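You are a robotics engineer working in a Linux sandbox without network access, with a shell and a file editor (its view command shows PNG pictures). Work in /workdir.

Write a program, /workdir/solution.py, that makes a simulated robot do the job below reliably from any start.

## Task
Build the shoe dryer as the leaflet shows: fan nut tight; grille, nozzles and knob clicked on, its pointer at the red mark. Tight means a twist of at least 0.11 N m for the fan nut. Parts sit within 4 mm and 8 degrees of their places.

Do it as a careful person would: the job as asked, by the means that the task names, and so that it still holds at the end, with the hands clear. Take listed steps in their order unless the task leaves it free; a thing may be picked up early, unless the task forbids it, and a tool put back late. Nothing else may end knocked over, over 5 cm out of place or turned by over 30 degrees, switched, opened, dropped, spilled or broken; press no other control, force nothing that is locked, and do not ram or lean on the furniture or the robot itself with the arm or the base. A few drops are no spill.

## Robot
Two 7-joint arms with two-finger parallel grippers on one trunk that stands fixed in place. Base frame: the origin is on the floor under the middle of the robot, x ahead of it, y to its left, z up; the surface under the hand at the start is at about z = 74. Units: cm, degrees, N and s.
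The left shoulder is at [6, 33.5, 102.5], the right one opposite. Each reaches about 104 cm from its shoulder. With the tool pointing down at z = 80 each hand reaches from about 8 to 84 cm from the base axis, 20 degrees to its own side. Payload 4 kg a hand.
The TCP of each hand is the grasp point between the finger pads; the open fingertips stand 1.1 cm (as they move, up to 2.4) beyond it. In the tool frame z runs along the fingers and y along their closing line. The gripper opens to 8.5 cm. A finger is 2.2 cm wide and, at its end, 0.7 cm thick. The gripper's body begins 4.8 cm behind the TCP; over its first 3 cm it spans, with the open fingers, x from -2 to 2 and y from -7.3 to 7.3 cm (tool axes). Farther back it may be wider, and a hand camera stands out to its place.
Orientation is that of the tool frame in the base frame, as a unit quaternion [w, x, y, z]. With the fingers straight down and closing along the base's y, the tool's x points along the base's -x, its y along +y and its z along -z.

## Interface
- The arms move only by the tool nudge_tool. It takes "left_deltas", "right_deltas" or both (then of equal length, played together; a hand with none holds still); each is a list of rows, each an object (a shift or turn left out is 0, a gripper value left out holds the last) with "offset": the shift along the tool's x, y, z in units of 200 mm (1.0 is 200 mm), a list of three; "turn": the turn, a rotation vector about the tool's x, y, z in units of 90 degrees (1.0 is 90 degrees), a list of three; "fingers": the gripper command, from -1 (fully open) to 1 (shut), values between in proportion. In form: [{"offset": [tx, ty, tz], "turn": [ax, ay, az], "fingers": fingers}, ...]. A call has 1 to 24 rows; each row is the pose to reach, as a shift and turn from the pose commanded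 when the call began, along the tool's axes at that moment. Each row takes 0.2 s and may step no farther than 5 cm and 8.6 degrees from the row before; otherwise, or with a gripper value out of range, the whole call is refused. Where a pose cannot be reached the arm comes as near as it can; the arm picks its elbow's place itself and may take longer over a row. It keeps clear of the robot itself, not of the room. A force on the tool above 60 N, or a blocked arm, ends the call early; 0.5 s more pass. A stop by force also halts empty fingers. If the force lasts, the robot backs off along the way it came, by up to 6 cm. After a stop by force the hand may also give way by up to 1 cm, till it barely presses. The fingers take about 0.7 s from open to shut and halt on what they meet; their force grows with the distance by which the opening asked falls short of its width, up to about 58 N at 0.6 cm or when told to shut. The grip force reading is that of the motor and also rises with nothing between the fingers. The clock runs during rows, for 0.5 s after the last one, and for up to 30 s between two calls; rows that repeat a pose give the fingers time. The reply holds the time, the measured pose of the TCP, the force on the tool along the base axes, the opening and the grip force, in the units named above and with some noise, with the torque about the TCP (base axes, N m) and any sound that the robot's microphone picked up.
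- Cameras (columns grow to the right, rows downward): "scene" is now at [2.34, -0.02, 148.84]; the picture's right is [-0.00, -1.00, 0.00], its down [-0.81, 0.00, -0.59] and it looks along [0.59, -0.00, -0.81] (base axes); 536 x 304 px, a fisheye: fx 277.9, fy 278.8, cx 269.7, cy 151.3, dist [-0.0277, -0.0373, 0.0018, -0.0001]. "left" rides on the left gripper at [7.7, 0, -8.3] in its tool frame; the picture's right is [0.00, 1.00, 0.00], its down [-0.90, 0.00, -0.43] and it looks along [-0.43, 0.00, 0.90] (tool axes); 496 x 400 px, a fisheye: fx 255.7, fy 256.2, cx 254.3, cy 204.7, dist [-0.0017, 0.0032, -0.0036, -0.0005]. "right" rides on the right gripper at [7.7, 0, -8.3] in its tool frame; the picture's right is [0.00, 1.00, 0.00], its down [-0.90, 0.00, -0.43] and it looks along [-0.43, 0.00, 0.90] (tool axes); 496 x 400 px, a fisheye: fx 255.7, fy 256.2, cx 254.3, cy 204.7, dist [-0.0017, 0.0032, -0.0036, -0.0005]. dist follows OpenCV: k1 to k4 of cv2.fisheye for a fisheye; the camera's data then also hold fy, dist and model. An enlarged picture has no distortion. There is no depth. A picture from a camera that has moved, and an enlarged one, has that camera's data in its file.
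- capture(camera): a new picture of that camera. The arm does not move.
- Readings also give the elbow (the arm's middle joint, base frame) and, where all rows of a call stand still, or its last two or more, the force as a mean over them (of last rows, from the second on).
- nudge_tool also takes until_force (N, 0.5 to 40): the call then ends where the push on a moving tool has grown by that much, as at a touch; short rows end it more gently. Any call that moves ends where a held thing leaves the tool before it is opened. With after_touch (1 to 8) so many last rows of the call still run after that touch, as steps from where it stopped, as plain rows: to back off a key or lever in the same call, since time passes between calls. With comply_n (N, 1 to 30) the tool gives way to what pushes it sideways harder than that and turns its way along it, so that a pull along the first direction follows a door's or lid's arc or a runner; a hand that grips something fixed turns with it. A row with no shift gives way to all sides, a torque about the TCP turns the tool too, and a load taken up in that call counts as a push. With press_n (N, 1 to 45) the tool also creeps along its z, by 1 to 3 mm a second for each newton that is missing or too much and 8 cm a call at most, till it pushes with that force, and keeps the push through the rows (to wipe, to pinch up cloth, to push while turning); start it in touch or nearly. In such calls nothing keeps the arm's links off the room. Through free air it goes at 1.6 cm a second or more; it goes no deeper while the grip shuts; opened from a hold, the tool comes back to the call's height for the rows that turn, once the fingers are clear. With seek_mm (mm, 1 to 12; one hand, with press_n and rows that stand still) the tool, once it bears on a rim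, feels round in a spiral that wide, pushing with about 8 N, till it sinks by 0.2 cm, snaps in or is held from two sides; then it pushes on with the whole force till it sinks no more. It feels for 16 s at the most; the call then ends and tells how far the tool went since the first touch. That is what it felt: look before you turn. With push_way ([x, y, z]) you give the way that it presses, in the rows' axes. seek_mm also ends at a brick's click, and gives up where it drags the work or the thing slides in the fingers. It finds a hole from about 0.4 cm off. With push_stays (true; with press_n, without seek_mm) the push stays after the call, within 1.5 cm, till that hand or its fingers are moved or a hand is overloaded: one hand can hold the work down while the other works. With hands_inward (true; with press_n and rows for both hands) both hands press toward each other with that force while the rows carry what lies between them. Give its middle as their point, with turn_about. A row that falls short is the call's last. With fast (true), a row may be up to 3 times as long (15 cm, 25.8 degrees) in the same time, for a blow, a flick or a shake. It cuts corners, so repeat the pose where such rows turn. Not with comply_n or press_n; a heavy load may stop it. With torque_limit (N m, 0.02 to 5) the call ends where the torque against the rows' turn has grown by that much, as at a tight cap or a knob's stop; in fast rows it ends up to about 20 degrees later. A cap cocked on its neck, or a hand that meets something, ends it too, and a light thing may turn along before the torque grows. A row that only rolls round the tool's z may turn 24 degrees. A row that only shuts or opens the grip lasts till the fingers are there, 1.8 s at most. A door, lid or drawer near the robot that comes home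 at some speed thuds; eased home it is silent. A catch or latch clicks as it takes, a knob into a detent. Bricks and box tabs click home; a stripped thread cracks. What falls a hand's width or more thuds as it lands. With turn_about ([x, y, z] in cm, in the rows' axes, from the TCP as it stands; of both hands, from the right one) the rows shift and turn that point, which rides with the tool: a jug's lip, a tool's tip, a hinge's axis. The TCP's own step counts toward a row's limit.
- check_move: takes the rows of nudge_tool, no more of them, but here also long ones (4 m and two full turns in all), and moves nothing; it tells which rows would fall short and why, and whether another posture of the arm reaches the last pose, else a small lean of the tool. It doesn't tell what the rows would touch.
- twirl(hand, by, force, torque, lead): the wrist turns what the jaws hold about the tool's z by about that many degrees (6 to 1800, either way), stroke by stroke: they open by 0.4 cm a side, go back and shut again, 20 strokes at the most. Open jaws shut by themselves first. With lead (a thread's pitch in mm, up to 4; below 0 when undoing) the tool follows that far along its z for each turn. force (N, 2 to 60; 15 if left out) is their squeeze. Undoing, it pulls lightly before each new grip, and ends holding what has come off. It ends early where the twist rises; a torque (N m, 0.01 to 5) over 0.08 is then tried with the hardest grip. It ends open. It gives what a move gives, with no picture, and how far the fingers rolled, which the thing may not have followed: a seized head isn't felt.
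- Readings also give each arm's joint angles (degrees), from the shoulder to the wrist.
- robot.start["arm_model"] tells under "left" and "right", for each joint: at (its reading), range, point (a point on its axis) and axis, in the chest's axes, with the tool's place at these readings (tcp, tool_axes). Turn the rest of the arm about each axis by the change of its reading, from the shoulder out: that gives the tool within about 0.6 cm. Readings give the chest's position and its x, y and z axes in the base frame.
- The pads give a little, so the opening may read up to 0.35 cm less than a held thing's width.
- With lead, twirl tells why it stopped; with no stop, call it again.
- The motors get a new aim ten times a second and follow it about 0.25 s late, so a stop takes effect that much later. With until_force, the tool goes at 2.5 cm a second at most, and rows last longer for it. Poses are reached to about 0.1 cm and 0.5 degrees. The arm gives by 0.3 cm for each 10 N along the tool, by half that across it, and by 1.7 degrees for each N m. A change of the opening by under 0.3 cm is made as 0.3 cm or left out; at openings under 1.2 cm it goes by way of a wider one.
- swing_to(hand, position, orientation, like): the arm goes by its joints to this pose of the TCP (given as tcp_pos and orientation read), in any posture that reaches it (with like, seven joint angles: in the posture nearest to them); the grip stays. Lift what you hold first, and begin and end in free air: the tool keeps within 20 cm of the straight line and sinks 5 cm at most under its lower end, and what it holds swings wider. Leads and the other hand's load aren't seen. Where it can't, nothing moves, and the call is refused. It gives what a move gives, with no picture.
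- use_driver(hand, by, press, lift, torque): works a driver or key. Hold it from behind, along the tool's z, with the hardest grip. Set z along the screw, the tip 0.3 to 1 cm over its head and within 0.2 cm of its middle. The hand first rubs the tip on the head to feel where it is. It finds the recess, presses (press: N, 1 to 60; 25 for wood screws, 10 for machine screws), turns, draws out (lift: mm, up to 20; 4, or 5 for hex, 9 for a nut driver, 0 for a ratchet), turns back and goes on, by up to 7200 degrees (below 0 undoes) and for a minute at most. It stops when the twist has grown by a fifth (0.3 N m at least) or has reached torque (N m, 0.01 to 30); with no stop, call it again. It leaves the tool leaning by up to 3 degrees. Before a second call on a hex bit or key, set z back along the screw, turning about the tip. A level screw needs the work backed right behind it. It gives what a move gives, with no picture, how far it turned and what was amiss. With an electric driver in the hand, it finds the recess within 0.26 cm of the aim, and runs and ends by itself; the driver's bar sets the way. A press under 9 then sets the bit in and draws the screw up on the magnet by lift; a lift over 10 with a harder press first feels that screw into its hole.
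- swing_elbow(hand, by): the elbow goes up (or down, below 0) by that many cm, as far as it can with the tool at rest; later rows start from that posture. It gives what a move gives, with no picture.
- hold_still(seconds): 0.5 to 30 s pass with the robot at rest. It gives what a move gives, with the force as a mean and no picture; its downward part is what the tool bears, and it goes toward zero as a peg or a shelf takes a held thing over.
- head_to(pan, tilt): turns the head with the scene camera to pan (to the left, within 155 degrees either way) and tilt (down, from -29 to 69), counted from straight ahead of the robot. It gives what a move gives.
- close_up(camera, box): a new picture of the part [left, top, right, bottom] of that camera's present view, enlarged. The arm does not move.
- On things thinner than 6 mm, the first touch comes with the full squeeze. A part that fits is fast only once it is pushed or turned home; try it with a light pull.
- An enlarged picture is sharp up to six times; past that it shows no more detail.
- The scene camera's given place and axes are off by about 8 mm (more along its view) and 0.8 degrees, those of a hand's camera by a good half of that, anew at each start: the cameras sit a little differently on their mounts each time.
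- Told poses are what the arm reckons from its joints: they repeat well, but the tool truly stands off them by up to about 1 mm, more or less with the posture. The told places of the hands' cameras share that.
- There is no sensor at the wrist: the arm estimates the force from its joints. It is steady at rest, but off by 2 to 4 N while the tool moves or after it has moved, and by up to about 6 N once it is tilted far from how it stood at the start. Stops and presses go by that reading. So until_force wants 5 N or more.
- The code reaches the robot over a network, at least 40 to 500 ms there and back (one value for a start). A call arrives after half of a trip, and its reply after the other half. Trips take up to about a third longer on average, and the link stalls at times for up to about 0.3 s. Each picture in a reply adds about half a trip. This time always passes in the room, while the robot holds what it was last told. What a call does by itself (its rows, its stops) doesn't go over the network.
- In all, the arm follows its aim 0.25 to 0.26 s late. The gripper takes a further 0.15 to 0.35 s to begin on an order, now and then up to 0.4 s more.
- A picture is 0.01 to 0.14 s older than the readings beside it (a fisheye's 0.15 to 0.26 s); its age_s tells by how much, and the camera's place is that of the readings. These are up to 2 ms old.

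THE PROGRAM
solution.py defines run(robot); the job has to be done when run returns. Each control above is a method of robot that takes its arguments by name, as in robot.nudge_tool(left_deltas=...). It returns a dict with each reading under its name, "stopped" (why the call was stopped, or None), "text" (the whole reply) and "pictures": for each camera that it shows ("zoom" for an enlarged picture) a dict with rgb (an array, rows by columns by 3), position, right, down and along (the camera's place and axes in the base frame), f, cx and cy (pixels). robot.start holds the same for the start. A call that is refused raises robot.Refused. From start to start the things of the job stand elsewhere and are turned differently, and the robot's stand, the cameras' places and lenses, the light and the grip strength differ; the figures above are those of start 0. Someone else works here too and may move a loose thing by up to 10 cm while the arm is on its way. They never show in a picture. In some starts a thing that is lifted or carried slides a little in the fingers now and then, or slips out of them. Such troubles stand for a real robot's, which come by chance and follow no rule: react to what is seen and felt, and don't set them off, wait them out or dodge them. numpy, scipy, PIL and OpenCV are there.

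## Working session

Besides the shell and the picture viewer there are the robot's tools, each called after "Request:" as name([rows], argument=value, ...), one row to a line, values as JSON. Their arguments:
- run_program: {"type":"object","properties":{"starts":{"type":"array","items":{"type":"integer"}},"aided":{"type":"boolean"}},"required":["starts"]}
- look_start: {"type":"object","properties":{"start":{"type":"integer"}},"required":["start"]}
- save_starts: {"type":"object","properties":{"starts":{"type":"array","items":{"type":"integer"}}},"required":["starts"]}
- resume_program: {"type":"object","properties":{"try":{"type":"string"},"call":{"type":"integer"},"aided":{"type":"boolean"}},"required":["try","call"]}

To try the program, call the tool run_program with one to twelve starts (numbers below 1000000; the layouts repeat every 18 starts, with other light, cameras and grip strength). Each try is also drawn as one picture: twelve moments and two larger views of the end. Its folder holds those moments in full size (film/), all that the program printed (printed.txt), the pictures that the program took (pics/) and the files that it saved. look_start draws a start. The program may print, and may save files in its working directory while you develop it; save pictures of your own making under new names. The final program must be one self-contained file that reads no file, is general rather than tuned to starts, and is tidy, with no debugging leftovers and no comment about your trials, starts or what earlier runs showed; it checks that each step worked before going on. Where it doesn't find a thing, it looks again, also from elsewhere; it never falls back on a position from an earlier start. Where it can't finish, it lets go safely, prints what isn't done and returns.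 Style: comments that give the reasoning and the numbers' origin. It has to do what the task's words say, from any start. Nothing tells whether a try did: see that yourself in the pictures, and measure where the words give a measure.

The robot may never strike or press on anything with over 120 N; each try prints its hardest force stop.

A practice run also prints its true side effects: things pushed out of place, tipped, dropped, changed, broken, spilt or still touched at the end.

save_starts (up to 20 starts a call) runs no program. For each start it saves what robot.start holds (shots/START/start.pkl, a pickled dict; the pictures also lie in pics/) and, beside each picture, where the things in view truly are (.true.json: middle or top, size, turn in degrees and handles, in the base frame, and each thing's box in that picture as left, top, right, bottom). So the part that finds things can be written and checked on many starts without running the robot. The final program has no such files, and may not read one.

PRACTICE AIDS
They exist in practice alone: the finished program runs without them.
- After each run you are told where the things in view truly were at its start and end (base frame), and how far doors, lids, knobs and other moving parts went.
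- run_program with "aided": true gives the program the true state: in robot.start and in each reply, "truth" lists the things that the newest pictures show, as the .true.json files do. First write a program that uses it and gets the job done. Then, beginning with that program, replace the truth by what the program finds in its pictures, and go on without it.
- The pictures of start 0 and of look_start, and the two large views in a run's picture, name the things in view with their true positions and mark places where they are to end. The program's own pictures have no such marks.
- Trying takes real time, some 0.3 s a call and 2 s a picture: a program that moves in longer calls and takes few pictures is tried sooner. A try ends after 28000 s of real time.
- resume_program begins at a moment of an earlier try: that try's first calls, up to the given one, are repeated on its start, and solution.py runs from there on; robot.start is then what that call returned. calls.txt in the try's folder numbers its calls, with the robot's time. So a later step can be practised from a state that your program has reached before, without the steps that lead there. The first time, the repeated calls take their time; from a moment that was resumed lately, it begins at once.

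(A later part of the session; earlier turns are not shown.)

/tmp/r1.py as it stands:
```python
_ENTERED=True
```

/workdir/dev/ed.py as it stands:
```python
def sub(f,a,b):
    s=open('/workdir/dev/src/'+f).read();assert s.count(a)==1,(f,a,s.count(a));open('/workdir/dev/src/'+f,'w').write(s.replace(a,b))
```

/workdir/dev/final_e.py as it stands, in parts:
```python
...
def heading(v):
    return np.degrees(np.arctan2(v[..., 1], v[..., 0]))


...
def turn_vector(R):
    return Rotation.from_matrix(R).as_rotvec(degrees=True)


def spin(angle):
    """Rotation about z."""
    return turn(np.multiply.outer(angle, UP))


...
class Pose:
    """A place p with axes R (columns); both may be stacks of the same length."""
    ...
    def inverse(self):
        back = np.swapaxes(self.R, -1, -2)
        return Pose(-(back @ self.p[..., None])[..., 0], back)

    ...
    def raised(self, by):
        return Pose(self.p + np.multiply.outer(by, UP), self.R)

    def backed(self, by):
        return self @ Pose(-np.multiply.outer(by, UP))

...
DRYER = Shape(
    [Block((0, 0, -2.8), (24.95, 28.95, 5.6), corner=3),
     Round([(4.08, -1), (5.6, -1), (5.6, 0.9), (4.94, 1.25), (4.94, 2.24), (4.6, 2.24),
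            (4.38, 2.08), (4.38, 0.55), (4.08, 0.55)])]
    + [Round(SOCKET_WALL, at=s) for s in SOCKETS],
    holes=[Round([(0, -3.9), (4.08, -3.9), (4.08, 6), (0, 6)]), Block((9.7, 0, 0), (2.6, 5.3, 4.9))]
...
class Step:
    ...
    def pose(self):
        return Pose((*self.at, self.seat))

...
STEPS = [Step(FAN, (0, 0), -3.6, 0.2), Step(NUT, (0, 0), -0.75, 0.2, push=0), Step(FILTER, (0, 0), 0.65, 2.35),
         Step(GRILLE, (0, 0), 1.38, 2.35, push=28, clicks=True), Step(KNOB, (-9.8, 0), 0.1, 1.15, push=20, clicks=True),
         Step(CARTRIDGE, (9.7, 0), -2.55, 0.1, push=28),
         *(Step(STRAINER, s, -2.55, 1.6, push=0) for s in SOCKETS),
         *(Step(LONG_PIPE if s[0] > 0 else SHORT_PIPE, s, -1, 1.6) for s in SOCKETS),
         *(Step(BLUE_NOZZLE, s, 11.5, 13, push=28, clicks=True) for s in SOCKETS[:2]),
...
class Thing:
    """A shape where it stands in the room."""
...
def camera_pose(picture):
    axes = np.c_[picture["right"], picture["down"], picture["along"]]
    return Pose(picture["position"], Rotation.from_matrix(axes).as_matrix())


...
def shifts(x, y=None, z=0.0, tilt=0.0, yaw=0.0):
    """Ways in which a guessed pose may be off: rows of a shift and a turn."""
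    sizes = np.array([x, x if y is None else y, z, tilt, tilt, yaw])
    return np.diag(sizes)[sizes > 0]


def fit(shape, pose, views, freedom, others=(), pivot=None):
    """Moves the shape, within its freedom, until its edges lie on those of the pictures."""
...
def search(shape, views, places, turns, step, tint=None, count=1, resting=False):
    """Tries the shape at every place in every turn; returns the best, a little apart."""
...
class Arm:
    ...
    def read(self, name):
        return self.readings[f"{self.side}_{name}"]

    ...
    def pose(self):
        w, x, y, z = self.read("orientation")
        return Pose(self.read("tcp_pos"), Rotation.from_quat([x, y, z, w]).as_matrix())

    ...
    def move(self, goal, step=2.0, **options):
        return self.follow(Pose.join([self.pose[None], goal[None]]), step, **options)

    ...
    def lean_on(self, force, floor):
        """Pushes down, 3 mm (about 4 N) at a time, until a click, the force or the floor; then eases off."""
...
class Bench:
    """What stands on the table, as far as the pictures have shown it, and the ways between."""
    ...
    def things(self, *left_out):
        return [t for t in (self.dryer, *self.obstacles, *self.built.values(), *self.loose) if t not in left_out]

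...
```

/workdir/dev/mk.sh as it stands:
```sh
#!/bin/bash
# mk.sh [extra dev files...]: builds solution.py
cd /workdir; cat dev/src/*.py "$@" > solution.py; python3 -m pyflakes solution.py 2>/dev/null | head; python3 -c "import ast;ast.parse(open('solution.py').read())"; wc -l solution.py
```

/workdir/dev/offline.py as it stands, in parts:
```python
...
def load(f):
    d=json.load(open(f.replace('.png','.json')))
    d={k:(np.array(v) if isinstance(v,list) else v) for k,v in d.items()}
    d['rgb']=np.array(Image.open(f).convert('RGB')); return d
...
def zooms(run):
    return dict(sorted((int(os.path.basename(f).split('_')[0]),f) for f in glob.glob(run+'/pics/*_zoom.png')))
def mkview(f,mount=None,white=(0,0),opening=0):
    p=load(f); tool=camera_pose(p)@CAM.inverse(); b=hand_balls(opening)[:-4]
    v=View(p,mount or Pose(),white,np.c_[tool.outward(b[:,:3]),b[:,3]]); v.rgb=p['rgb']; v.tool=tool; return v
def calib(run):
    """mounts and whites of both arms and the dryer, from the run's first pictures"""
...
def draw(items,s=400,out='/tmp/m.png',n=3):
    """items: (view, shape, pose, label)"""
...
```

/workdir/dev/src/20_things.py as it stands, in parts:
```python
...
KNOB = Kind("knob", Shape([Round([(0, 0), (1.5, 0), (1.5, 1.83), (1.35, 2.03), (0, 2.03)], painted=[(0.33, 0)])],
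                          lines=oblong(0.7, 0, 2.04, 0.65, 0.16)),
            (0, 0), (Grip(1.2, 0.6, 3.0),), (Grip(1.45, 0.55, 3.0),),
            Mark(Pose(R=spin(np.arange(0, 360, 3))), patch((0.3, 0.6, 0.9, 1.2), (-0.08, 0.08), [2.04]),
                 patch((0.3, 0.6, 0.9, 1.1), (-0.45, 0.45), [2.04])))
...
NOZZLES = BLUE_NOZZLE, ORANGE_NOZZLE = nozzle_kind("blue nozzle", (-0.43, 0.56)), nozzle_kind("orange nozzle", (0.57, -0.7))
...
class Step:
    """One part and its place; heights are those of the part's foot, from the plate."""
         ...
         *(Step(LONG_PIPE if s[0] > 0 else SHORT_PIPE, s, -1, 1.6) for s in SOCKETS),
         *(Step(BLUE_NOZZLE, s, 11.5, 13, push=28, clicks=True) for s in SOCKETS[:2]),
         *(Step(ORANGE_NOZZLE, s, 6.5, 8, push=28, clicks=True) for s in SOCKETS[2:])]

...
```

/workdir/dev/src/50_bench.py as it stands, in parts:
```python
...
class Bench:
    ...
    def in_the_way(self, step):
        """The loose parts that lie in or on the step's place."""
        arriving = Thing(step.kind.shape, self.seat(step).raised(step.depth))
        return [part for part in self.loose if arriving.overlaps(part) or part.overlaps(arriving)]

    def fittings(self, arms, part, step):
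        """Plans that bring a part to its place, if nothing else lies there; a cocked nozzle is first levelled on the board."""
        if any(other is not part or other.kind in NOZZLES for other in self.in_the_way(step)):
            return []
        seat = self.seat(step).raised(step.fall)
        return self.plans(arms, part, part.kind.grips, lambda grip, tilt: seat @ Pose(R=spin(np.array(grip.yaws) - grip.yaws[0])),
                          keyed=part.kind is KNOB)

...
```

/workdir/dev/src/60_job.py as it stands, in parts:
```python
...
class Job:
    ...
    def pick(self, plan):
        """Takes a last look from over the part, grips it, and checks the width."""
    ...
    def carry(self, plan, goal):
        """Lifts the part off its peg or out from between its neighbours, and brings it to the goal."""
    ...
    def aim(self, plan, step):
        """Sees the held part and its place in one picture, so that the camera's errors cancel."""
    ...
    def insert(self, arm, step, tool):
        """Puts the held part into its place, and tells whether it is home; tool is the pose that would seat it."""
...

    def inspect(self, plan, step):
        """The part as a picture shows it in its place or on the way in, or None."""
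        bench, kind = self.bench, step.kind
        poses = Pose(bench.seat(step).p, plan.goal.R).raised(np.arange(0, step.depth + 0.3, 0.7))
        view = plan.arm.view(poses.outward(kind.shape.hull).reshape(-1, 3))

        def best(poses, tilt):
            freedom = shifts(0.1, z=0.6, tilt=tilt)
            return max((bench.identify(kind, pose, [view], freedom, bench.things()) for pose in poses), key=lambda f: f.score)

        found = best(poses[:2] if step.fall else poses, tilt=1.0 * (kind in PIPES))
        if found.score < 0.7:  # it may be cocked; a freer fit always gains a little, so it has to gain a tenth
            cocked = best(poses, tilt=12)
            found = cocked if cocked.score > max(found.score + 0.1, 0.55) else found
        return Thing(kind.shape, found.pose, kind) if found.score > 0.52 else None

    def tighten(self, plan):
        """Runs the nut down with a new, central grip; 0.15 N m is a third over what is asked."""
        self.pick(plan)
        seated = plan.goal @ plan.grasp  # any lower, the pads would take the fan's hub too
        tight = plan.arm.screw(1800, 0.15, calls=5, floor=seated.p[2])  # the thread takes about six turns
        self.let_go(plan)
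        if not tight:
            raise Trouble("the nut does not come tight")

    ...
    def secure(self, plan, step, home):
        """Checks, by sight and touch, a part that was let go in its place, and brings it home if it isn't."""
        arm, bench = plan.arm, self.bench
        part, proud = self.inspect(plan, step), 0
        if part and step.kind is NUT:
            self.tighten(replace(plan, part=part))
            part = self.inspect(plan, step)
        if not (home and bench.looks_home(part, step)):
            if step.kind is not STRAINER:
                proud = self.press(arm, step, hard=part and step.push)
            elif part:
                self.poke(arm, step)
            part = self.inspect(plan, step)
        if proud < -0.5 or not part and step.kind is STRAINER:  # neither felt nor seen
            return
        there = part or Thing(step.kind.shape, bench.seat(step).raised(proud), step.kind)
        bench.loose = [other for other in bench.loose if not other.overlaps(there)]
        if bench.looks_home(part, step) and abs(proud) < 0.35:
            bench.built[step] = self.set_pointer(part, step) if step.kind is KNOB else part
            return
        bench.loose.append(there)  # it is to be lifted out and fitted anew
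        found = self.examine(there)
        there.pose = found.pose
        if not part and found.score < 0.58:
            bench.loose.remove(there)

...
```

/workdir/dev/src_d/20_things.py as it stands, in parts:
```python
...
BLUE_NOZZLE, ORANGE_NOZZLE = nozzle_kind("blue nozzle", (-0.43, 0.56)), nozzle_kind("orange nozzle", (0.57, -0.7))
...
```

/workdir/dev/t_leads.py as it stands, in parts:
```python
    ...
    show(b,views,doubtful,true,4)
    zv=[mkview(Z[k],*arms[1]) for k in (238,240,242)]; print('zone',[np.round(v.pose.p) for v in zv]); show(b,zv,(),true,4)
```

View /tmp/m.png

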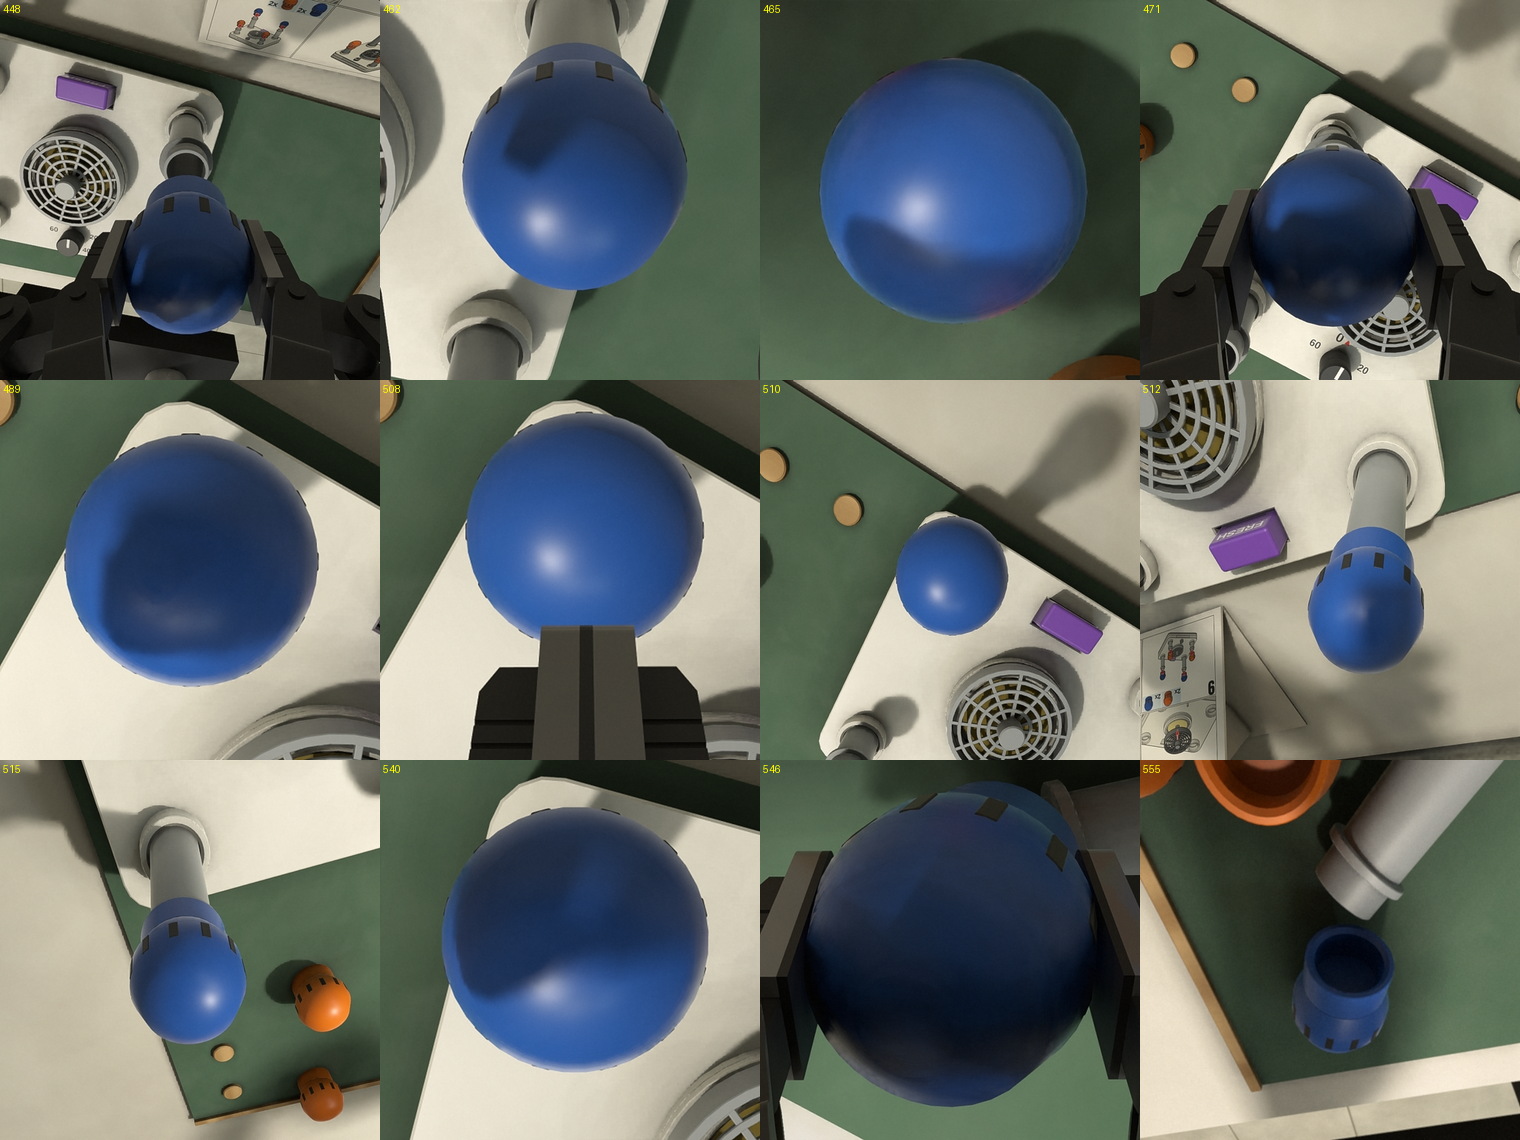

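```bash
cd /workdir/dev; cat > t_2050.py <<'E'
from offline import *
import offline
st,rec=pickle.load(open('../runs/038_start1004/rec.pkl','rb'))
w,x,y,z=st['left_orientation']; offline.CAM=Pose(st['left_tcp_pos'],Rotation.from_quat([x,y,z,w]).as_matrix()).inverse()@camera_pose(st['pictures']['left'])
run='../runs/043_start2050'
arms,d,cards=calib(run); Z=zooms(run); print(d.p)
b=Bench(d,cards)
for s in STEPS[:14]: b.built[s]=Thing(s.kind.shape,b.seat(s),s.kind)
K=BLUE_NOZZLE
for k,a,si,op in ((462,1,14,6.1),(489,0,15,6.1),(508,0,15,0),(540,0,15,6.5)):
    v=mkview(Z[k],*arms[a],opening=op); step=STEPS[si]; seat=b.seat(step)
    print(k,'tool',v.tool.p.round(2),'tilt %.1f'%(180-v.tool.tilt),'backed from',(v.tool.backed(-7).p-seat.p).round(2))
    for tilt in (0,12):
        fs=[fit(K.shape,seat.raised(h),[v],shifts(0.1,z=0.6,tilt=tilt),b.things()) for h in np.arange(0,1.8,0.7)]
        print('  ',tilt,[('%.2f'%f.score,(f.pose.p-seat.p).round(2).tolist(),round(float(f.pose.tilt))) for f in fs])
vs=[mkview(Z[k],*arms[0]) for k in (510,512,515)]
seat=b.seat(STEPS[15])
for h in (0,0.7):
    f=fit(K.shape,seat.raised(h),vs,shifts(0.3,z=0.6,tilt=4),b.things()); print('three views',f.score,(f.pose.p-seat.p).round(2),f.pose.tilt)
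f2=fit(DRYER,d,vs,shifts(0.3,z=0.3),[Thing(K.shape,f.pose),*b.built.values()]); print('dryer',f2.score,(f2.pose.p-d.p).round(2))
draw([(v,K.shape,p,'') for p in (seat,f.pose) for v in vs],s=450,n=3)
E
python3 t_2050.py
```

```text
[ 53.98696534 -12.09685845  80.41758717]
462 tool [ 62.59 -22.95 103.33] tilt 0.7 backed from [ 0.02 -0.09  4.41]
   0 [('0.75', [0.09, -0.09, 0.21], 0), ('0.76', [0.09, -0.09, 0.22], 0), ('0.28', [0.04, -0.08, 1.09], 0)]
   12 [('0.76', [0.1, -0.09, 0.21], 0), ('0.76', [0.1, -0.09, 0.22], 0), ('0.42', [0.26, -0.05, 0.68], 4)]
489 tool [ 60.22  -2.66 103.34] tilt 18.7 backed from [-0.31 -0.25  4.79]
   0 [('0.10', [0.01, 0.03, -0.38], 0), ('0.11', [-0.05, -0.11, 1.2], 0), ('0.10', [-0.01, -0.1, 1.36], 0)]
   12 [('0.11', [-0.34, -0.23, -0.46], 9), ('0.10', [0.51, 0.25, 1.48], 12), ('0.08', [0.17, -0.02, 1.77], 4)]
508 tool [ 61.27  -2.3  107.04] tilt 22.6 backed from [1.14 0.3  8.66]
   0 [('0.09', [-0.0, 0.07, 0.27], 0), ('0.11', [-0.05, 0.02, 1.29], 0), ('0.12', [-0.01, 0.0, 1.52], 0)]
   12 [('0.09', [0.09, -0.22, 0.09], 5), ('0.11', [-0.05, -0.05, 1.21], 1), ('0.12', [-0.05, 0.01, 1.54], 1)]
540 tool [ 61.01  -1.83 103.21] tilt 16.3 backed from [ 0.42 -0.02  4.57]
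   0 [('0.08', [-0.0, -0.14, 0.58], 0), ('0.07', [0.03, -0.08, 0.81], 0), ('0.10', [-0.01, -0.06, 1.73], 0)]
   12 [('0.13', [-0.14, 0.53, 0.43], 14), ('0.13', [0.46, 0.73, 0.57], 19), ('0.11', [-0.14, -0.02, 1.71], 2)]
three views 0.3358092799210224 [ 0.07 -0.38 -0.6 ] 7.311867241652424
three views 0.1645593094523947 [0.28 0.16 0.39] 2.01678717375715
dryer 0.253580595757535 [ 0.21 -0.08  0.24]
```

```bash
cd /workdir/dev; python3 - <<'E'
s=open('t_2050.py').read()
s=s.replace("((462,1,14,6.1),(489,0,15,6.1),(508,0,15,0),(540,0,15,6.5))","((489,1,15,6.1),(508,1,15,0),(540,1,15,6.5))").replace("mkview(Z[k],*arms[0]) for k","mkview(Z[k],*arms[1]) for k").replace("print(d.p)","print(d.p,[(m.p.round(2),turn_vector(m.R).round(2)) for m,w in arms])")
open('t_2050b.py','w').write(s)
E
python3 t_2050b.py; python3 - <<'E'
import json
for k in (448,462,471,489,508,510,512,515,540):
    j=json.load(open(f'/workdir/runs/043_start2050/pics/{k}_zoom.json')); print(k,{a:b for a,b in j.items() if a not in('right','down','along')})
E
```

```text
[ 53.98696534 -12.09685845  80.41758717] [(array([ 0.03, -0.51, -0.03]), array([0.41, 0.44, 0.33])), (array([0.  , 0.2 , 0.07]), array([ 0.15, -0.3 ,  0.24]))]
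489 tool [ 60.22  -2.66 103.34] tilt 18.7 backed from [-0.31 -0.25  4.79]
   0 [('0.92', [0.07, -0.04, 0.2], 0), ('0.93', [0.07, -0.04, 0.2], 0), ('0.93', [0.07, -0.04, 0.2], 0)]
   12 [('0.93', [0.07, -0.08, 0.19], 1), ('0.93', [0.1, -0.06, 0.2], 1), ('0.94', [0.12, -0.06, 0.21], 1)]
508 tool [ 61.27  -2.3  107.04] tilt 22.6 backed from [1.14 0.3  8.66]
   0 [('0.12', [-0.01, 0.03, -0.14], 0), ('0.11', [0.01, -0.01, 0.44], 0), ('0.12', [0.11, 0.04, 1.28], 0)]
   12 [('0.26', [-0.74, -0.33, -0.38], 18), ('0.15', [-0.58, -0.13, 0.61], 13), ('0.24', [-1.04, 0.04, 1.41], 22)]
540 tool [ 61.01  -1.83 103.21] tilt 16.3 backed from [ 0.42 -0.02  4.57]
   0 [('0.30', [0.31, 0.02, -0.93], 0), ('0.13', [0.22, 0.01, 0.07], 0), ('0.08', [-0.02, -0.06, 1.82], 0)]
   12 [('0.44', [-0.69, -0.24, -0.93], 17), ('0.17', [-0.55, 0.17, 0.07], 13), ('0.10', [-0.13, 0.47, 1.65], 10)]
three views 0.7283308435525871 [0.6  0.12 0.19] 2.3444364462307834
three views 0.7337654829004414 [0.6  0.12 0.19] 2.409476744755493
dryer 0.6714885303236461 [0.14 0.   0.02]
448 {'position': [69.95, -20.96, 111.47], 'f': 366.6, 'cx': 240.5, 'cy': 241.4, 'age_s': 0.215}
462 {'position': [70.13, -20.93, 111.59], 'f': 992.2, 'cx': 244.8, 'cy': 231.9, 'age_s': 0.219}
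471 {'position': [66.0, 0.86, 113.88], 'f': 487.7, 'cx': 247.3, 'cy': 185.4, 'age_s': 0.21}
489 {'position': [64.22, -0.35, 113.72], 'f': 1137.5, 'cx': 239.6, 'cy': 255.9, 'age_s': 0.199}
508 {'position': [64.64, -0.3, 117.71], 'f': 1309.2, 'cx': 260.5, 'cy': 173.6, 'age_s': 0.21}
510 {'position': [64.55, -0.22, 115.57], 'f': 525.9, 'cx': 245.8, 'cy': 445.0, 'age_s': 0.207}
512 {'position': [52.85, 4.13, 112.47], 'f': 574.5, 'cx': 285.5, 'cy': 464.4, 'age_s': 0.217}
515 {'position': [62.24, -12.52, 112.38], 'f': 571.1, 'cx': 256.4, 'cy': 453.3, 'age_s': 0.208}
540 {'position': [65.89, -0.47, 113.38], 'f': 1186.1, 'cx': 249.3, 'cy': 251.5, 'age_s': 0.194}
```

```bash
cd /workdir; cat > /tmp/nf.py <<'E'
import re,glob,numpy as np
F=[];no=[]
for f in sorted(glob.glob('runs/*/log.txt')):
    run=f.split('/')[1]
    if int(run[:3])<13: continue
    step='';tilt=0
    for l in open(f):
        if '== step' in l: step=l
        if ' plan ' in l: tilt=int(re.search(r'tilt (\d+)',l)[1])
        if 'nozzle' in step and 'leaned' in l:
            m=re.search(r'gap (\S+) click (\w+) lastF (\[.*\])',l); f3=eval(m[3])
            (F if m[2]=='True' else no).append((run,tilt,float(m[1]),f3))
        if 'nozzle' in step and 'pressed' in l and int(run[:3])<40: print(run,tilt,l.strip())
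z=[x[3][2] for x in F]; print(len(F),np.percentile(z,[0,25,50,75,90,97,100])); print(no)
E
python3 /tmp/nf.py
# clean runs: count the small pushes in the four nozzle insertions
python3 - <<'E'
import glob
for r in sorted(glob.glob('/workdir/runs/0[234]*')):
    if r.split('/')[-1][:3] not in('026','030','036','039','043'): continue
    c=[l.split() for l in open(r+'/calls.txt') if l[0].isdigit()]
    t=[float(x[1]) for x in c]; runs=[];n=0
    for i in range(1,len(c)):
        if c[i][3]=='nudge_tool' and 0.85<t[i]-t[i-1]<1.6: n+=1
        else:
            if n>=3: runs.append(n)
            n=0
    print(r[-4:],runs[-6:],end='; ')
E
```

```text
016_start4 19 [436 931s]   pressed proud 0.00
017_start17 10 [373 933s]   pressed proud 0.04
017_start17 0 [436 1046s]   pressed proud 0.00
018_start1 0 [314 807s]   pressed proud -0.93
018_start1 0 [430 1122s]   pressed proud -0.86
018_start10 0 [300 664s]   pressed proud -0.96
018_start10 10 [381 847s]   pressed proud -0.92
018_start14 0 [301 736s]   pressed proud -0.91
018_start14 0 [378 908s]   pressed proud -0.90
018_start6 0 [289 667s]   pressed proud -0.99
021_start1020 0 [377 863s]   pressed proud 0.00
021_start1020 0 [413 916s]   pressed proud 0.00
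021_start1022 0 [411 919s]   pressed proud -0.02
025_start1015 10 [420 962s]   pressed proud 0.00
025_start1016 0 [483 1085s]   pressed proud 0.00
025_start1019 0 [481 1026s]   pressed proud 0.00
025_start1024 0 [388 835s]   pressed proud 0.00
025_start1025 10 [374 803s]   pressed proud 0.00
025_start1026 19 [391 837s]   pressed proud 0.00
025_start1027 0 [424 968s]   pressed proud 0.00
035_start1025 10 [407 855s]   pressed proud 0.00
035_start3002 0 [447 963s]   pressed proud -0.01
035_start3003 0 [446 954s]   pressed proud -0.02
035_start3004 10 [447 1041s]   pressed proud -0.88
132 [10.8   17.95  20.85  24.525 26.59  28.421 29.9  ]
[('014_start12', 0, 0.52, [0.3, 2.8, 50.3]), ('016_start4', 19, 0.59, [-2.0, -1.1, 29.3]), ('017_start17', 10, 0.76, [-2.8, -1.5, 29.8]), ('017_start17', 10, 0.04, [-2.0, -1.2, 45.7]), ('017_start17', 0, 0.56, [-4.7, 6.1, 30.9]), ('021_start1020', 0, 0.62, [-0.6, 1.2, 28.9]), ('021_start1020', 0, 0.68, [-3.7, 5.4, 28.9]), ('021_start1022', 0, 0.65, [-1.1, 1.5, 31.5]), ('021_start1022', 0, -0.02, [-3.3, 2.1, 51.8]), ('025_start1015', 10, 0.67, [-1.0, 1.1, 29.1]), ('025_start1016', 0, 0.52, [-4.2, 5.6, 30.3]), ('025_start1019', 0, 0.32, [-5.8, 4.5, 28.2]), ('025_start1024', 0, 0.7, [-0.9, -0.1, 28.9]), ('025_start1025', 10, 0.44, [-3.2, -2.7, 29.4]), ('025_start1026', 19, 0.68, [-2.6, 0.7, 29.2]), ('025_start1027', 0, 0.62, [-3.4, 2.0, 30.2]), ('035_start1025', 10, 0.51, [-0.9, -3.3, 28.3]), ('035_start3002', 0, -0.01, [-6.0, 4.3, 52.1]), ('035_start3003', 0, 0.65, [-1.6, 3.1, 29.8]), ('035_start3003', 0, -0.02, [-2.0, 7.7, 52.4]), ('040_start2034', 19, -0.6, [0.2, -0.8, 1.9])]
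2000 [4, 11, 11, 9, 7, 6]; 2001 [4, 11, 8, 9, 8, 7]; 2002 [4, 6, 10, 10, 8, 9]; 2003 [5, 8, 10, 8, 8, 8]; 2004 [4, 5, 10, 11, 7, 9]; 2005 [6, 3, 11, 9, 7, 7]; 2006 [4, 5, 11, 8, 11, 7]; 2007 [4, 5, 10, 7, 9, 9]; 2008 [4, 7, 10, 11, 8, 7]; 2009 [5, 7, 11, 12, 11, 9]; 2010 [5, 4, 9, 8, 7, 6]; 2011 [4, 3, 10, 7, 7, 6]; 2012 [3, 5, 10, 8, 10, 9]; 2013 [4, 5, 9, 11, 9, 8]; 2014 [5, 3, 8, 10, 7, 7]; 2015 [4, 11, 9, 10, 6, 8]; 2016 [5, 11, 8, 14, 8, 7]; 2017 [5, 5, 7, 10, 9, 8]; 2018 [5, 4, 8, 9, 6, 7]; 2019 [3, 13, 12, 8, 9, 10]; 2020 [5, 3, 11, 10, 10, 9]; 2021 [5, 4, 10, 8, 7, 7]; 2022 [4, 5, 10, 10, 8, 8]; 2023 [3, 11, 10, 7, 10, 8]; 2024 [4, 3, 9, 12, 11, 7]; 2025 [6, 11, 8, 9, 8, 8]; 2026 [5, 9, 8, 10, 10, 8]; 2027 [6, 6, 10, 10, 8, 8]; 2028 [6, 4, 7]; 2029 [3, 4, 10, 10, 9, 8]; 2030 [3, 7, 9, 8, 9, 6]; 2031 [5, 3, 10, 8, 6, 9]; 2032 [4, 3, 11, 14, 7, 9]; 2033 [5, 9, 10, 8, 9, 7]; 2034 [16, 5, 4, 3, 10, 12]; 2035 [3, 5, 7, 9, 10, 9]; 2036 [3, 4, 8, 8, 7, 7]; 2037 [3, 14, 10, 10, 8, 8]; 2038 [5, 12, 11, 11, 9, 8]; 2039 [3, 4, 10, 8, 6, 6]; 2040 [5, 6, 9, 7, 6, 7]; 2041 [4, 6, 8, 7, 8, 6]; 2042 [3, 3, 8, 11, 9, 7]; 2043 [3, 4, 8, 9, 5, 8]; 2044 [4, 11, 8, 7, 8, 9]; 2045 [4, 3, 10, 9, 10, 8]; 2046 [3, 4, 8, 6, 7, 6]; 2047 [4, 3, 10, 10, 5, 6]; 2048 [3, 5, 9, 11, 8, 9]; 2049 [4, 4, 8, 8, 7, 8]; 2050 [13, 4, 4, 11, 11, 10]; 2051 [6, 5, 11, 10, 7, 8]; 2052 [5, 3, 9, 9, 11, 10]; 2053 [3, 4, 11, 8, 10, 6]; 
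```

```bash
cd /workdir; cp -r dev/src dev/src_e; python3 - <<'E'
import sys; sys.path.insert(0,'dev')
from ed import sub
sub('20_things.py','Step(BLUE_NOZZLE, s, 11.5, 13, push=28,','Step(BLUE_NOZZLE, s, 11.5, 13, push=33,')
sub('20_things.py','Step(ORANGE_NOZZLE, s, 6.5, 8, push=28,','Step(ORANGE_NOZZLE, s, 6.5, 8, push=33,')
sub('50_bench.py','''    def fittings(self, arms, part, step):
        """Plans that bring a part to its place, if nothing else lies there; a cocked nozzle is first levelled on the board."""
        if any(other is not part or other.kind in NOZZLES for other in self.in_the_way(step)):
            return []
        seat = self.seat(step).raised(step.fall)
''','''    def perched(self, part, step):
        """Whether this is a nozzle on its pipe; lifted, it could take the pipe along."""
        return bool(step.pipe) and part in self.in_the_way(step)

    def fittings(self, arms, part, step):
        """Plans that bring a part to its place, if no other loose part lies in the way there."""
        if any(other is not part for other in self.in_the_way(step)):
            return []
        seat, perched = self.seat(step).raised(step.fall), self.perched(part, step)
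        if perched:  # it keeps its turn
            seat = Pose(seat.p, spin(heading(part.pose.R[:, 0])))
''')
sub('50_bench.py','keyed=part.kind is KNOB)','keyed=perched or part.kind is KNOB)')
sub('60_job.py','''    def inspect(self, plan, step):''','''    def straighten(self, plan, step):
        """Rights a held nozzle that is cocked on its pipe or leans with it, pushes it on, and tells whether it is home."""
        tool, proud = plan.goal @ plan.grasp, plan.part.pose.p[2] - plan.goal.p[2]
        plan.arm.move(tool.raised(proud), step=0.3)
        return plan.arm.lean_on(step.push, tool.p[2] - 0.6) or proud < 0.5  # until it clicks it stands 0.8 proud

    def inspect(self, plan, step):''')
sub('60_job.py','''        self.pick(plan)
        self.carry(plan, plan.goal.raised(7))  # from here the camera sees past the part into its place
        home = self.insert(plan.arm, step, self.aim(plan, step))
''','''        perched = self.bench.perched(plan.part, step)
        self.pick(plan)
        if perched:
            home = self.straighten(plan, step)
        else:
            self.carry(plan, plan.goal.raised(7))  # from here the camera sees past the part into its place
            home = self.insert(plan.arm, step, self.aim(plan, step))
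''')
sub('60_job.py','bench.loose.append(there)  # it is to be lifted out and fitted anew','bench.loose.append(there)  # it is to be fitted anew')
import pickle,numpy as np,re
d=pickle.load(open('/tmp/cal_043_start2050.pkl','rb'))
t=lambda x:np.asarray(x).tolist()
open('/tmp/r3.py','w').write(f'''_ENTERED=True
_CAL={[((t(m[0]),t(m[1])),t(w)) for m,w in d[0]]!r}
_DRY={(t(d[1][0]),t(d[1][1]))!r}
_CARD={[(t(a),t(b)) for a,b in d[2]]!r}
''')
E
dev/mk.sh dev/hooks.py dev/resume.py /tmp/r3.py; cat dev/src/*.py dev/hooks.py dev/resume.py /tmp/r1.py > /tmp/sol_r1.py
```

```text
1965 solution.py
```

Request:
resume_program(try="043_start2050", call=466, aided=true)

```text
start 2050: the program ran to its end; ended at 1212 s after 111 calls; force stops 0; side effects: none; picture: runs/044_start2050/film.png
truly, at the start (base frame, cm): fan wheel middle [61.5, -35.5, 76.3], turned -90.0 degrees; dust filter middle [47.9, -39.6, 75.9], turned 77.0 degrees; scent cartridge middle [34.9, -37.8, 77.4], turned -122.0 degrees; lint strainer middle [42.5, 9.0, 75.6], turned -90.0 degrees; long air pipe middle [62.5, 30.0, 81.9], turned -90.0 degrees; lint strainer middle [42.5, 16.0, 75.6], turned -90.0 degrees; long air pipe middle [62.5, 16.0, 81.9], turned -90.0 degrees; lint strainer middle [42.5, 23.0, 75.6], turned -90.0 degrees; short air pipe middle [62.5, 9.0, 79.4], turned -90.0 degrees; lint strainer middle [38.1, 31.1, 75.6], turned -113.0 degrees; short air pipe middle [62.5, 23.0, 79.4], turned -90.0 degrees; fan nut middle [34.4, -46.8, 75.5], turned -45.0 degrees; fan grille middle [60.5, -49.5, 76.7], turned -90.0 degrees; timer knob middle [47.4, -56.4, 75.9], turned -116.0 degrees; blue shoe nozzle middle [52.0, 9.0, 78.0], turned -90.0 degrees; blue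 shoe nozzle middle [52.0, 24.0, 78.0], turned -90.0 degrees
truly, at the end (base frame, cm): dust filter middle [54.2, -11.9, 82.1], turned 110.0 degrees; scent cartridge middle [63.8, -11.9, 80.4], turned -90.0 degrees; long air pipe middle [62.6, -1.2, 86.4], turned -120.0 degrees; long air pipe middle [62.6, -22.8, 86.4], turned -120.0 degrees; short air pipe middle [45.6, -1.2, 83.9], turned -105.0 degrees; lint strainer middle [45.7, -1.2, 78.6], turned -153.0 degrees; short air pipe middle [45.6, -22.8, 83.9], turned -134.0 degrees; fan grille middle [54.1, -12.0, 83.6], turned -39.0 degrees; timer knob middle [44.3, -12.0, 81.5], turned -90.0 degrees; blue shoe nozzle middle [62.6, -22.8, 95.0], turned -150.0 degrees; blue shoe nozzle middle [62.6, -1.2, 95.0], turned -120.0 degrees; orange shoe nozzle middle [45.6, -1.2, 90.0], turned -135.0 degrees; orange shoe nozzle middle [45.6, -22.8, 90.0], turned -90.0 degrees
The shoe dryer is built.
```

```bash
cd /workdir; cp /tmp/sol_r1.py solution.py; grep -v "  fit \(identify\|refined\)" runs/044_start2050/log.txt | cut -c1-200 | head -40
```

```text
[24 1054s]  try_place
[27 1065s]   inspect None
[30 1070s]     nudge_tool {'until_force': 9} z 100.8 F [0.5, 1.0, 2.7] stopped in row 10 (left hand): the force on the tool changed by as much as was asked; the commanded pose now l
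[31 1072s]   pressed proud 0.08
[32 1072s]   inspect None
[32 1072s]  examine blue nozzle [62.6, -1.3, 95.1] tilt 0
[40 1094s]  examined [63.3, -1.1, 95.2] score 0.78 tilt 3 err[-0.02, -0.14, 0.19] truetilt 3
[40 1094s] survey: missing [] dryer [54.12, -12.07, 80.42] -0.09 odd [('blue nozzle', [63.3, -1.1, 95.2], 3, 'err[-0.02, -0.14, 0.19] truetilt 3')]
[40 1094s] == step 15 blue nozzle
[40 1094s]  plan right tilt 19 merit 0.7 from [63.1, -1.2, 92.1] ptilt 3 to [62.6, -1.3, 91.9]
[43 1106s]   fit pick blue nozzle score 0.90 shown 1.00 n 258 moved [-0.02, -0.05, -0.02] [0.0, 0.0, 0.0] err[-0.04, -0.18, 0.17] truetilt 3
[43 1106s]   fit pick blue nozzle score 0.39 shown 1.00 n 535 moved [0.03, 0.06, -0.01] [0.0, 0.0, 0.0] err[-0.01, -0.13, 0.16] truetilt 3
[46 1113s]   gripped 5.07
[58 1126s]   leaned gap 0.15 click False lastF [-2.3, -1.1, 35.7]
[61 1130s]   inspect proud 0.13
[61 1130s] == step 16 orange nozzle
[61 1130s]  plan right tilt 10 merit 1.6 from [52.2, 16.5, 74.9] ptilt 0 to [45.6, -22.9, 86.9]
[64 1134s]   fit pick orange nozzle score 0.77 shown 1.00 n 262 moved [-0.12, -0.11, 0.01] [0.0, 0.0, 0.0] err[0.03, -15.13, 0.03] truetilt 0
[64 1134s]   fit pick orange nozzle score 0.29 shown 1.00 n 547 moved [-0.04, -0.09, -0.0] [0.0, 0.0, 0.0] err[-0.0, -15.23, 0.03] truetilt 0
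[67 1142s]   gripped 4.91
[71 1150s]   fit see_load orange nozzle score 0.69 shown 1.00 n 173 moved [0.03, 0.0, -0.07] [0.3, -0.3, 0.0] err[-6.43, -54.4, 18.81] truetilt 0
[71 1150s]   fit aim dryer score 0.69 shown 0.23 n 227 moved [-0.02, -0.04, 0.0] [0.0, 0.0, 0.1] [54.1, -12.11, 80.42]
[71 1150s]   fit aim short pipe score 0.68 shown 0.67 n 104 moved [-0.0, -0.01, 0.0] [0.0, 0.3, 0.0] err[-0.08, -0.12, 0.02] truetilt 0
[73 1154s]     nudge_tool {'until_force': 9} z 92.17 F [-1.1, -0.4, 1.0] stopped in row 6 (right hand): the force on the tool changed by as much as was asked; the commanded pose now l
[81 1163s]     nudge_tool {} z 91.23 F [-6.8, 1.1, 29.1] heard: snap
[82 1164s]   leaned gap -0.06 click True lastF [-6.8, 1.1, 29.1]
[82 1164s]   inserted gap -0.06 xy [0.1, 0.09] home True
[85 1168s]   inspect proud -0.06
[85 1168s] == step 17 orange nozzle
[85 1168s]  plan left tilt 0 merit 2.4 from [52.2, 31.5, 74.9] ptilt 0 to [45.6, -1.3, 86.9]
[89 1175s]   fit pick orange nozzle score 0.70 shown 1.00 n 332 moved [-0.11, 0.06, 0.01] [0.0, 0.0, 0.0] err[0.09, 0.06, 0.03] truetilt 0
[89 1175s]   fit pick orange nozzle score 0.27 shown 0.94 n 528 moved [0.15, 0.04, 0.01] [0.0, 0.0, 0.0] err[0.24, 0.09, 0.03] truetilt 0
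[92 1183s]   gripped 5.07
[95 1188s]   fit see_load orange nozzle score 0.74 shown 0.99 n 148 moved [0.08, -0.01, 0.12] [-0.5, -0.5, 0.0] err[0.11, -0.01, 0.18] truetilt 1
[95 1188s]   fit aim dryer score 0.67 shown 0.23 n 231 moved [0.1, 0.11, 0.0] [0.0, 0.0, 0.0] [54.2, -12.0, 80.42]
[95 1188s]   fit aim short pipe score 0.66 shown 0.89 n 127 moved [0.0, 0.01, 0.0] [0.1, 0.4, -0.0] err[0.03, -0.0, 0.02] truetilt 0
[97 1193s]     nudge_tool {'until_force': 9} z 92.06 F [-0.8, 0.2, 0.3] stopped in row 6 (left hand): the force on the tool changed by as much as was asked; the commanded pose now li
[106 1203s]     nudge_tool {} z 91.14 F [-2.8, 4.1, 26.6] heard: snap
[107 1204s]   leaned gap 0.25 click True lastF [-2.8, 4.1, 26.6]
[107 1204s]   inserted gap 0.25 xy [0.1, -0.1] home True
```

Request:
resume_program(try="039_start2034", call=378, aided=true)

```text
start 2034: the program ran to its end; ended at 1082 s after 104 calls; force stops 0; side effects: none; picture: runs/045_start2034/film.png
truly, at the start (base frame, cm): fan wheel middle [65.2, -33.7, 76.3], turned -180.0 degrees; dust filter middle [54.5, -31.0, 75.9], turned -90.0 degrees; scent cartridge middle [41.8, -28.1, 77.4], turned 73.0 degrees; lint strainer middle [47.5, 14.0, 75.6], turned -90.0 degrees; long air pipe middle [67.5, 35.0, 81.9], turned -90.0 degrees; lint strainer middle [47.5, 21.0, 75.6], turned -90.0 degrees; long air pipe middle [67.5, 21.0, 81.9], turned -90.0 degrees; lint strainer middle [47.5, 28.0, 75.6], turned -90.0 degrees; short air pipe middle [67.5, 14.0, 79.4], turned -90.0 degrees; lint strainer middle [47.5, 35.0, 75.6], turned -90.0 degrees; short air pipe middle [67.5, 28.0, 79.4], turned -90.0 degrees; fan nut middle [37.8, -40.0, 75.5], turned -140.0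 degrees; fan grille middle [64.5, -46.7, 76.7], turned -111.0 degrees; timer knob middle [46.8, -44.6, 75.9], turned 7.0 degrees; blue shoe nozzle middle [57.0, 14.0, 78.0], turned -90.0 degrees; blue shoe nozzle middle [57.0, 29.0, 78.0], turned -90.0 degrees
truly, at the end (base frame, cm): dust filter middle [59.1, -7.0, 82.1], turned -62.0 degrees; scent cartridge middle [68.8, -7.0, 80.4], turned 90.0 degrees; long air pipe middle [67.6, 3.7, 86.4], turned -119.0 degrees; long air pipe middle [67.6, -17.8, 86.4], turned -150.0 degrees; short air pipe middle [50.6, 3.8, 83.9], turned -75.0 degrees; short air pipe middle [50.6, -17.7, 83.9], turned -136.0 degrees; fan grille middle [59.1, -7.0, 83.6], turned -66.0 degrees; timer knob middle [49.3, -7.0, 81.5], turned -90.0 degrees; blue shoe nozzle middle [67.6, -17.8, 95.0], turned -135.0 degrees; blue shoe nozzle middle [67.6, 3.7, 95.0], turned -44.0 degrees; orange shoe nozzle middle [50.6, 3.8, 90.0], turned -120.0 degrees; orange shoe nozzle middle [50.6, -17.7, 90.0], turned -60.0 degrees
The shoe dryer is built.
```

```bash
cd /workdir; cp dev/final_e.py solution.py; grep -v "  fit \(identify\|refined\)" runs/045_start2034/log.txt | cut -c1-200 | head -40
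```

```text
[23 929s]  try_place
[26 940s]   inspect None
[29 945s]     nudge_tool {'until_force': 9} z 101.11 F [0.4, 1.4, 1.4] stopped in row 9 (left hand): the force on the tool changed by as much as was asked; the commanded pose now li
[30 948s]   pressed proud 0.38
[31 948s]   inspect None
[31 948s]  examine blue nozzle [67.6, 3.8, 95.4] tilt 0
[38 963s]  examined [68.5, 3.3, 95.7] score 0.79 tilt 19 err[-0.01, -0.05, 0.04] truetilt 20
[38 963s] survey: missing [] dryer [59.12, -7.01, 80.43] -0.07 odd [('blue nozzle', [68.5, 3.3, 95.7], 19, 'err[-0.01, -0.05, 0.04] truetilt 20')]
[38 963s] == step 15 blue nozzle
[38 963s]  plan right tilt 28 merit -2.9 from [67.6, 3.8, 92.8] ptilt 19 to [67.6, 3.8, 91.9]
[42 977s]   fit pick blue nozzle score 0.90 shown 1.00 n 253 moved [-0.01, -0.01, 0.03] [-0.0, -0.0, -1.7] err[-0.03, -0.08, 0.07] truetilt 20
[45 985s]   gripped 5.05
[55 997s]     nudge_tool {} z 96.65 F [0.8, -1.7, 22.5] heard: snap
[56 998s]   leaned gap 0.19 click True lastF [0.8, -1.7, 22.5]
[59 1002s]   inspect proud 0.14
[59 1002s] == step 16 orange nozzle
[59 1002s]  plan left tilt 10 merit 0.9 from [57.0, 21.4, 74.9] ptilt 0 to [50.6, -17.8, 86.9]
[63 1012s]   fit pick orange nozzle score 0.79 shown 1.00 n 262 moved [-0.09, 0.07, -0.0] [0.0, 0.0, 0.0] 
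[63 1012s]   fit pick orange nozzle score 0.29 shown 1.00 n 547 moved [0.01, 0.11, -0.01] [0.0, 0.0, 0.0] 
[66 1020s]   gripped 4.93
[70 1027s]   fit see_load orange nozzle score 0.68 shown 0.98 n 173 moved [0.04, -0.13, 0.17] [-0.4, -0.4, -0.0] 
[70 1027s]   fit aim dryer score 0.51 shown 0.25 n 234 moved [-0.04, -0.09, 0.0] [0.0, 0.0, -0.0] [59.08, -7.1, 80.43]
[70 1027s]   fit aim short pipe score 0.67 shown 0.68 n 106 moved [-0.01, 0.02, 0.0] [-0.4, 0.5, -0.0] err[-0.1, -0.03, 0.02] truetilt 0
[72 1032s]     nudge_tool {'until_force': 9} z 91.78 F [-0.1, 0.1, -0.6] stopped in row 7 (left hand): the force on the tool changed by as much as was asked; the commanded pose now li
[77 1037s]     nudge_tool {} z 91.34 F [-2.4, 3.0, 12.8] heard: snap
[78 1038s]   leaned gap 0.28 click True lastF [-2.4, 3.0, 12.8]
[78 1038s]   inserted gap 0.28 xy [0.02, -0.09] home True
[81 1042s]   inspect proud -0.10
[81 1042s] == step 17 orange nozzle
[81 1042s]  plan left tilt 0 merit 2.5 from [57.1, 36.5, 74.9] ptilt 0 to [50.6, 3.7, 86.9]
[84 1047s]   fit pick orange nozzle score 0.75 shown 1.00 n 318 moved [-0.07, -0.0, 0.01] [0.0, 0.0, 0.0] 
[84 1047s]   fit pick orange nozzle score 0.30 shown 1.00 n 537 moved [0.08, 0.02, 0.01] [0.0, 0.0, 0.0] 
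[87 1055s]   gripped 5.08
[90 1061s]   fit see_load orange nozzle score 0.73 shown 1.00 n 158 moved [0.02, -0.04, 0.07] [-0.3, -0.6, -0.0] 
[90 1061s]   fit aim dryer score 0.77 shown 0.18 n 176 moved [0.02, 0.1, 0.0] [0.0, 0.0, 0.1] [59.1, -7.0, 80.43]
[90 1061s]   fit aim short pipe score 0.67 shown 0.85 n 121 moved [0.0, 0.01, 0.0] [-0.2, 0.1, -0.0] err[-0.09, 0.02, 0.03] truetilt 0
[92 1066s]     nudge_tool {'until_force': 9} z 92.02 F [0.0, 2.5, -0.7] stopped in row 6 (left hand): the force on the tool changed by as much as was asked; the commanded pose now li
[99 1074s]     nudge_tool {} z 91.27 F [-1.8, 3.8, 21.4] heard: snap
[100 1075s]   leaned gap 0.26 click True lastF [-1.8, 3.8, 21.4]
[100 1075s]   inserted gap 0.26 xy [0.01, -0.07] home True
```

```bash
cd /workdir; dev/mk.sh; cp solution.py dev/final_f.py; diff dev/final_e.py dev/final_f.py; md5sum solution.py; grep -nE "open\(|pickle|truth|development|start ?[0-9]|TODO" solution.py
```

```text
1855 solution.py
404,405c404,405
<          *(Step(BLUE_NOZZLE, s, 11.5, 13, push=28, clicks=True) for s in SOCKETS[:2]),
<          *(Step(ORANGE_NOZZLE, s, 6.5, 8, push=28, clicks=True) for s in SOCKETS[2:])]
---
>          *(Step(BLUE_NOZZLE, s, 11.5, 13, push=33, clicks=True) for s in SOCKETS[:2]),
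>          *(Step(ORANGE_NOZZLE, s, 6.5, 8, push=33, clicks=True) for s in SOCKETS[2:])]
1298a1299,1302
>     def perched(self, part, step):
>         """Whether this is a nozzle on its pipe; lifted, it could take the pipe along."""
>         return bool(step.pipe) and part in self.in_the_way(step)
> 
1300,1301c1304,1305
<         """Plans that bring a part to its place, if nothing else lies there; a cocked nozzle is first levelled on the board."""
<         if any(other is not part or other.kind in NOZZLES for other in self.in_the_way(step)):
---
>         """Plans that bring a part to its place, if no other loose part lies in the way there."""
>         if any(other is not part for other in self.in_the_way(step)):
1303c1307,1309
<         seat = self.seat(step).raised(step.fall)
---
>         seat, perched = self.seat(step).raised(step.fall), self.perched(part, step)
>         if perched:  # it keeps its turn
>             seat = Pose(seat.p, spin(heading(part.pose.R[:, 0])))
1305c1311
<                           keyed=part.kind is KNOB)
---
>                           keyed=perched or part.kind is KNOB)
1653a1660,1665
>     def straighten(self, plan, step):
>         """Rights a held nozzle that is cocked on its pipe or leans with it, pushes it on, and tells whether it is home."""
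>         tool, proud = plan.goal @ plan.grasp, plan.part.pose.p[2] - plan.goal.p[2]
>         plan.arm.move(tool.raised(proud), step=0.3)
>         return plan.arm.lean_on(step.push, tool.p[2] - 0.6) or proud < 0.5  # until it clicks it stands 0.8 proud
> 
1739c1751
<         bench.loose.append(there)  # it is to be lifted out and fitted anew
---
>         bench.loose.append(there)  # it is to be fitted anew
1753a1766
>         perched = self.bench.perched(plan.part, step)
1755,1756c1768,1772
<         self.carry(plan, plan.goal.raised(7))  # from here the camera sees past the part into its place
<         home = self.insert(plan.arm, step, self.aim(plan, step))
---
>         if perched:
>             home = self.straighten(plan, step)
>         else:
>             self.carry(plan, plan.goal.raised(7))  # from here the camera sees past the part into its place
>             home = self.insert(plan.arm, step, self.aim(plan, step))
fa12baf17cac1944e29339ea3d49acb6  solution.py
```

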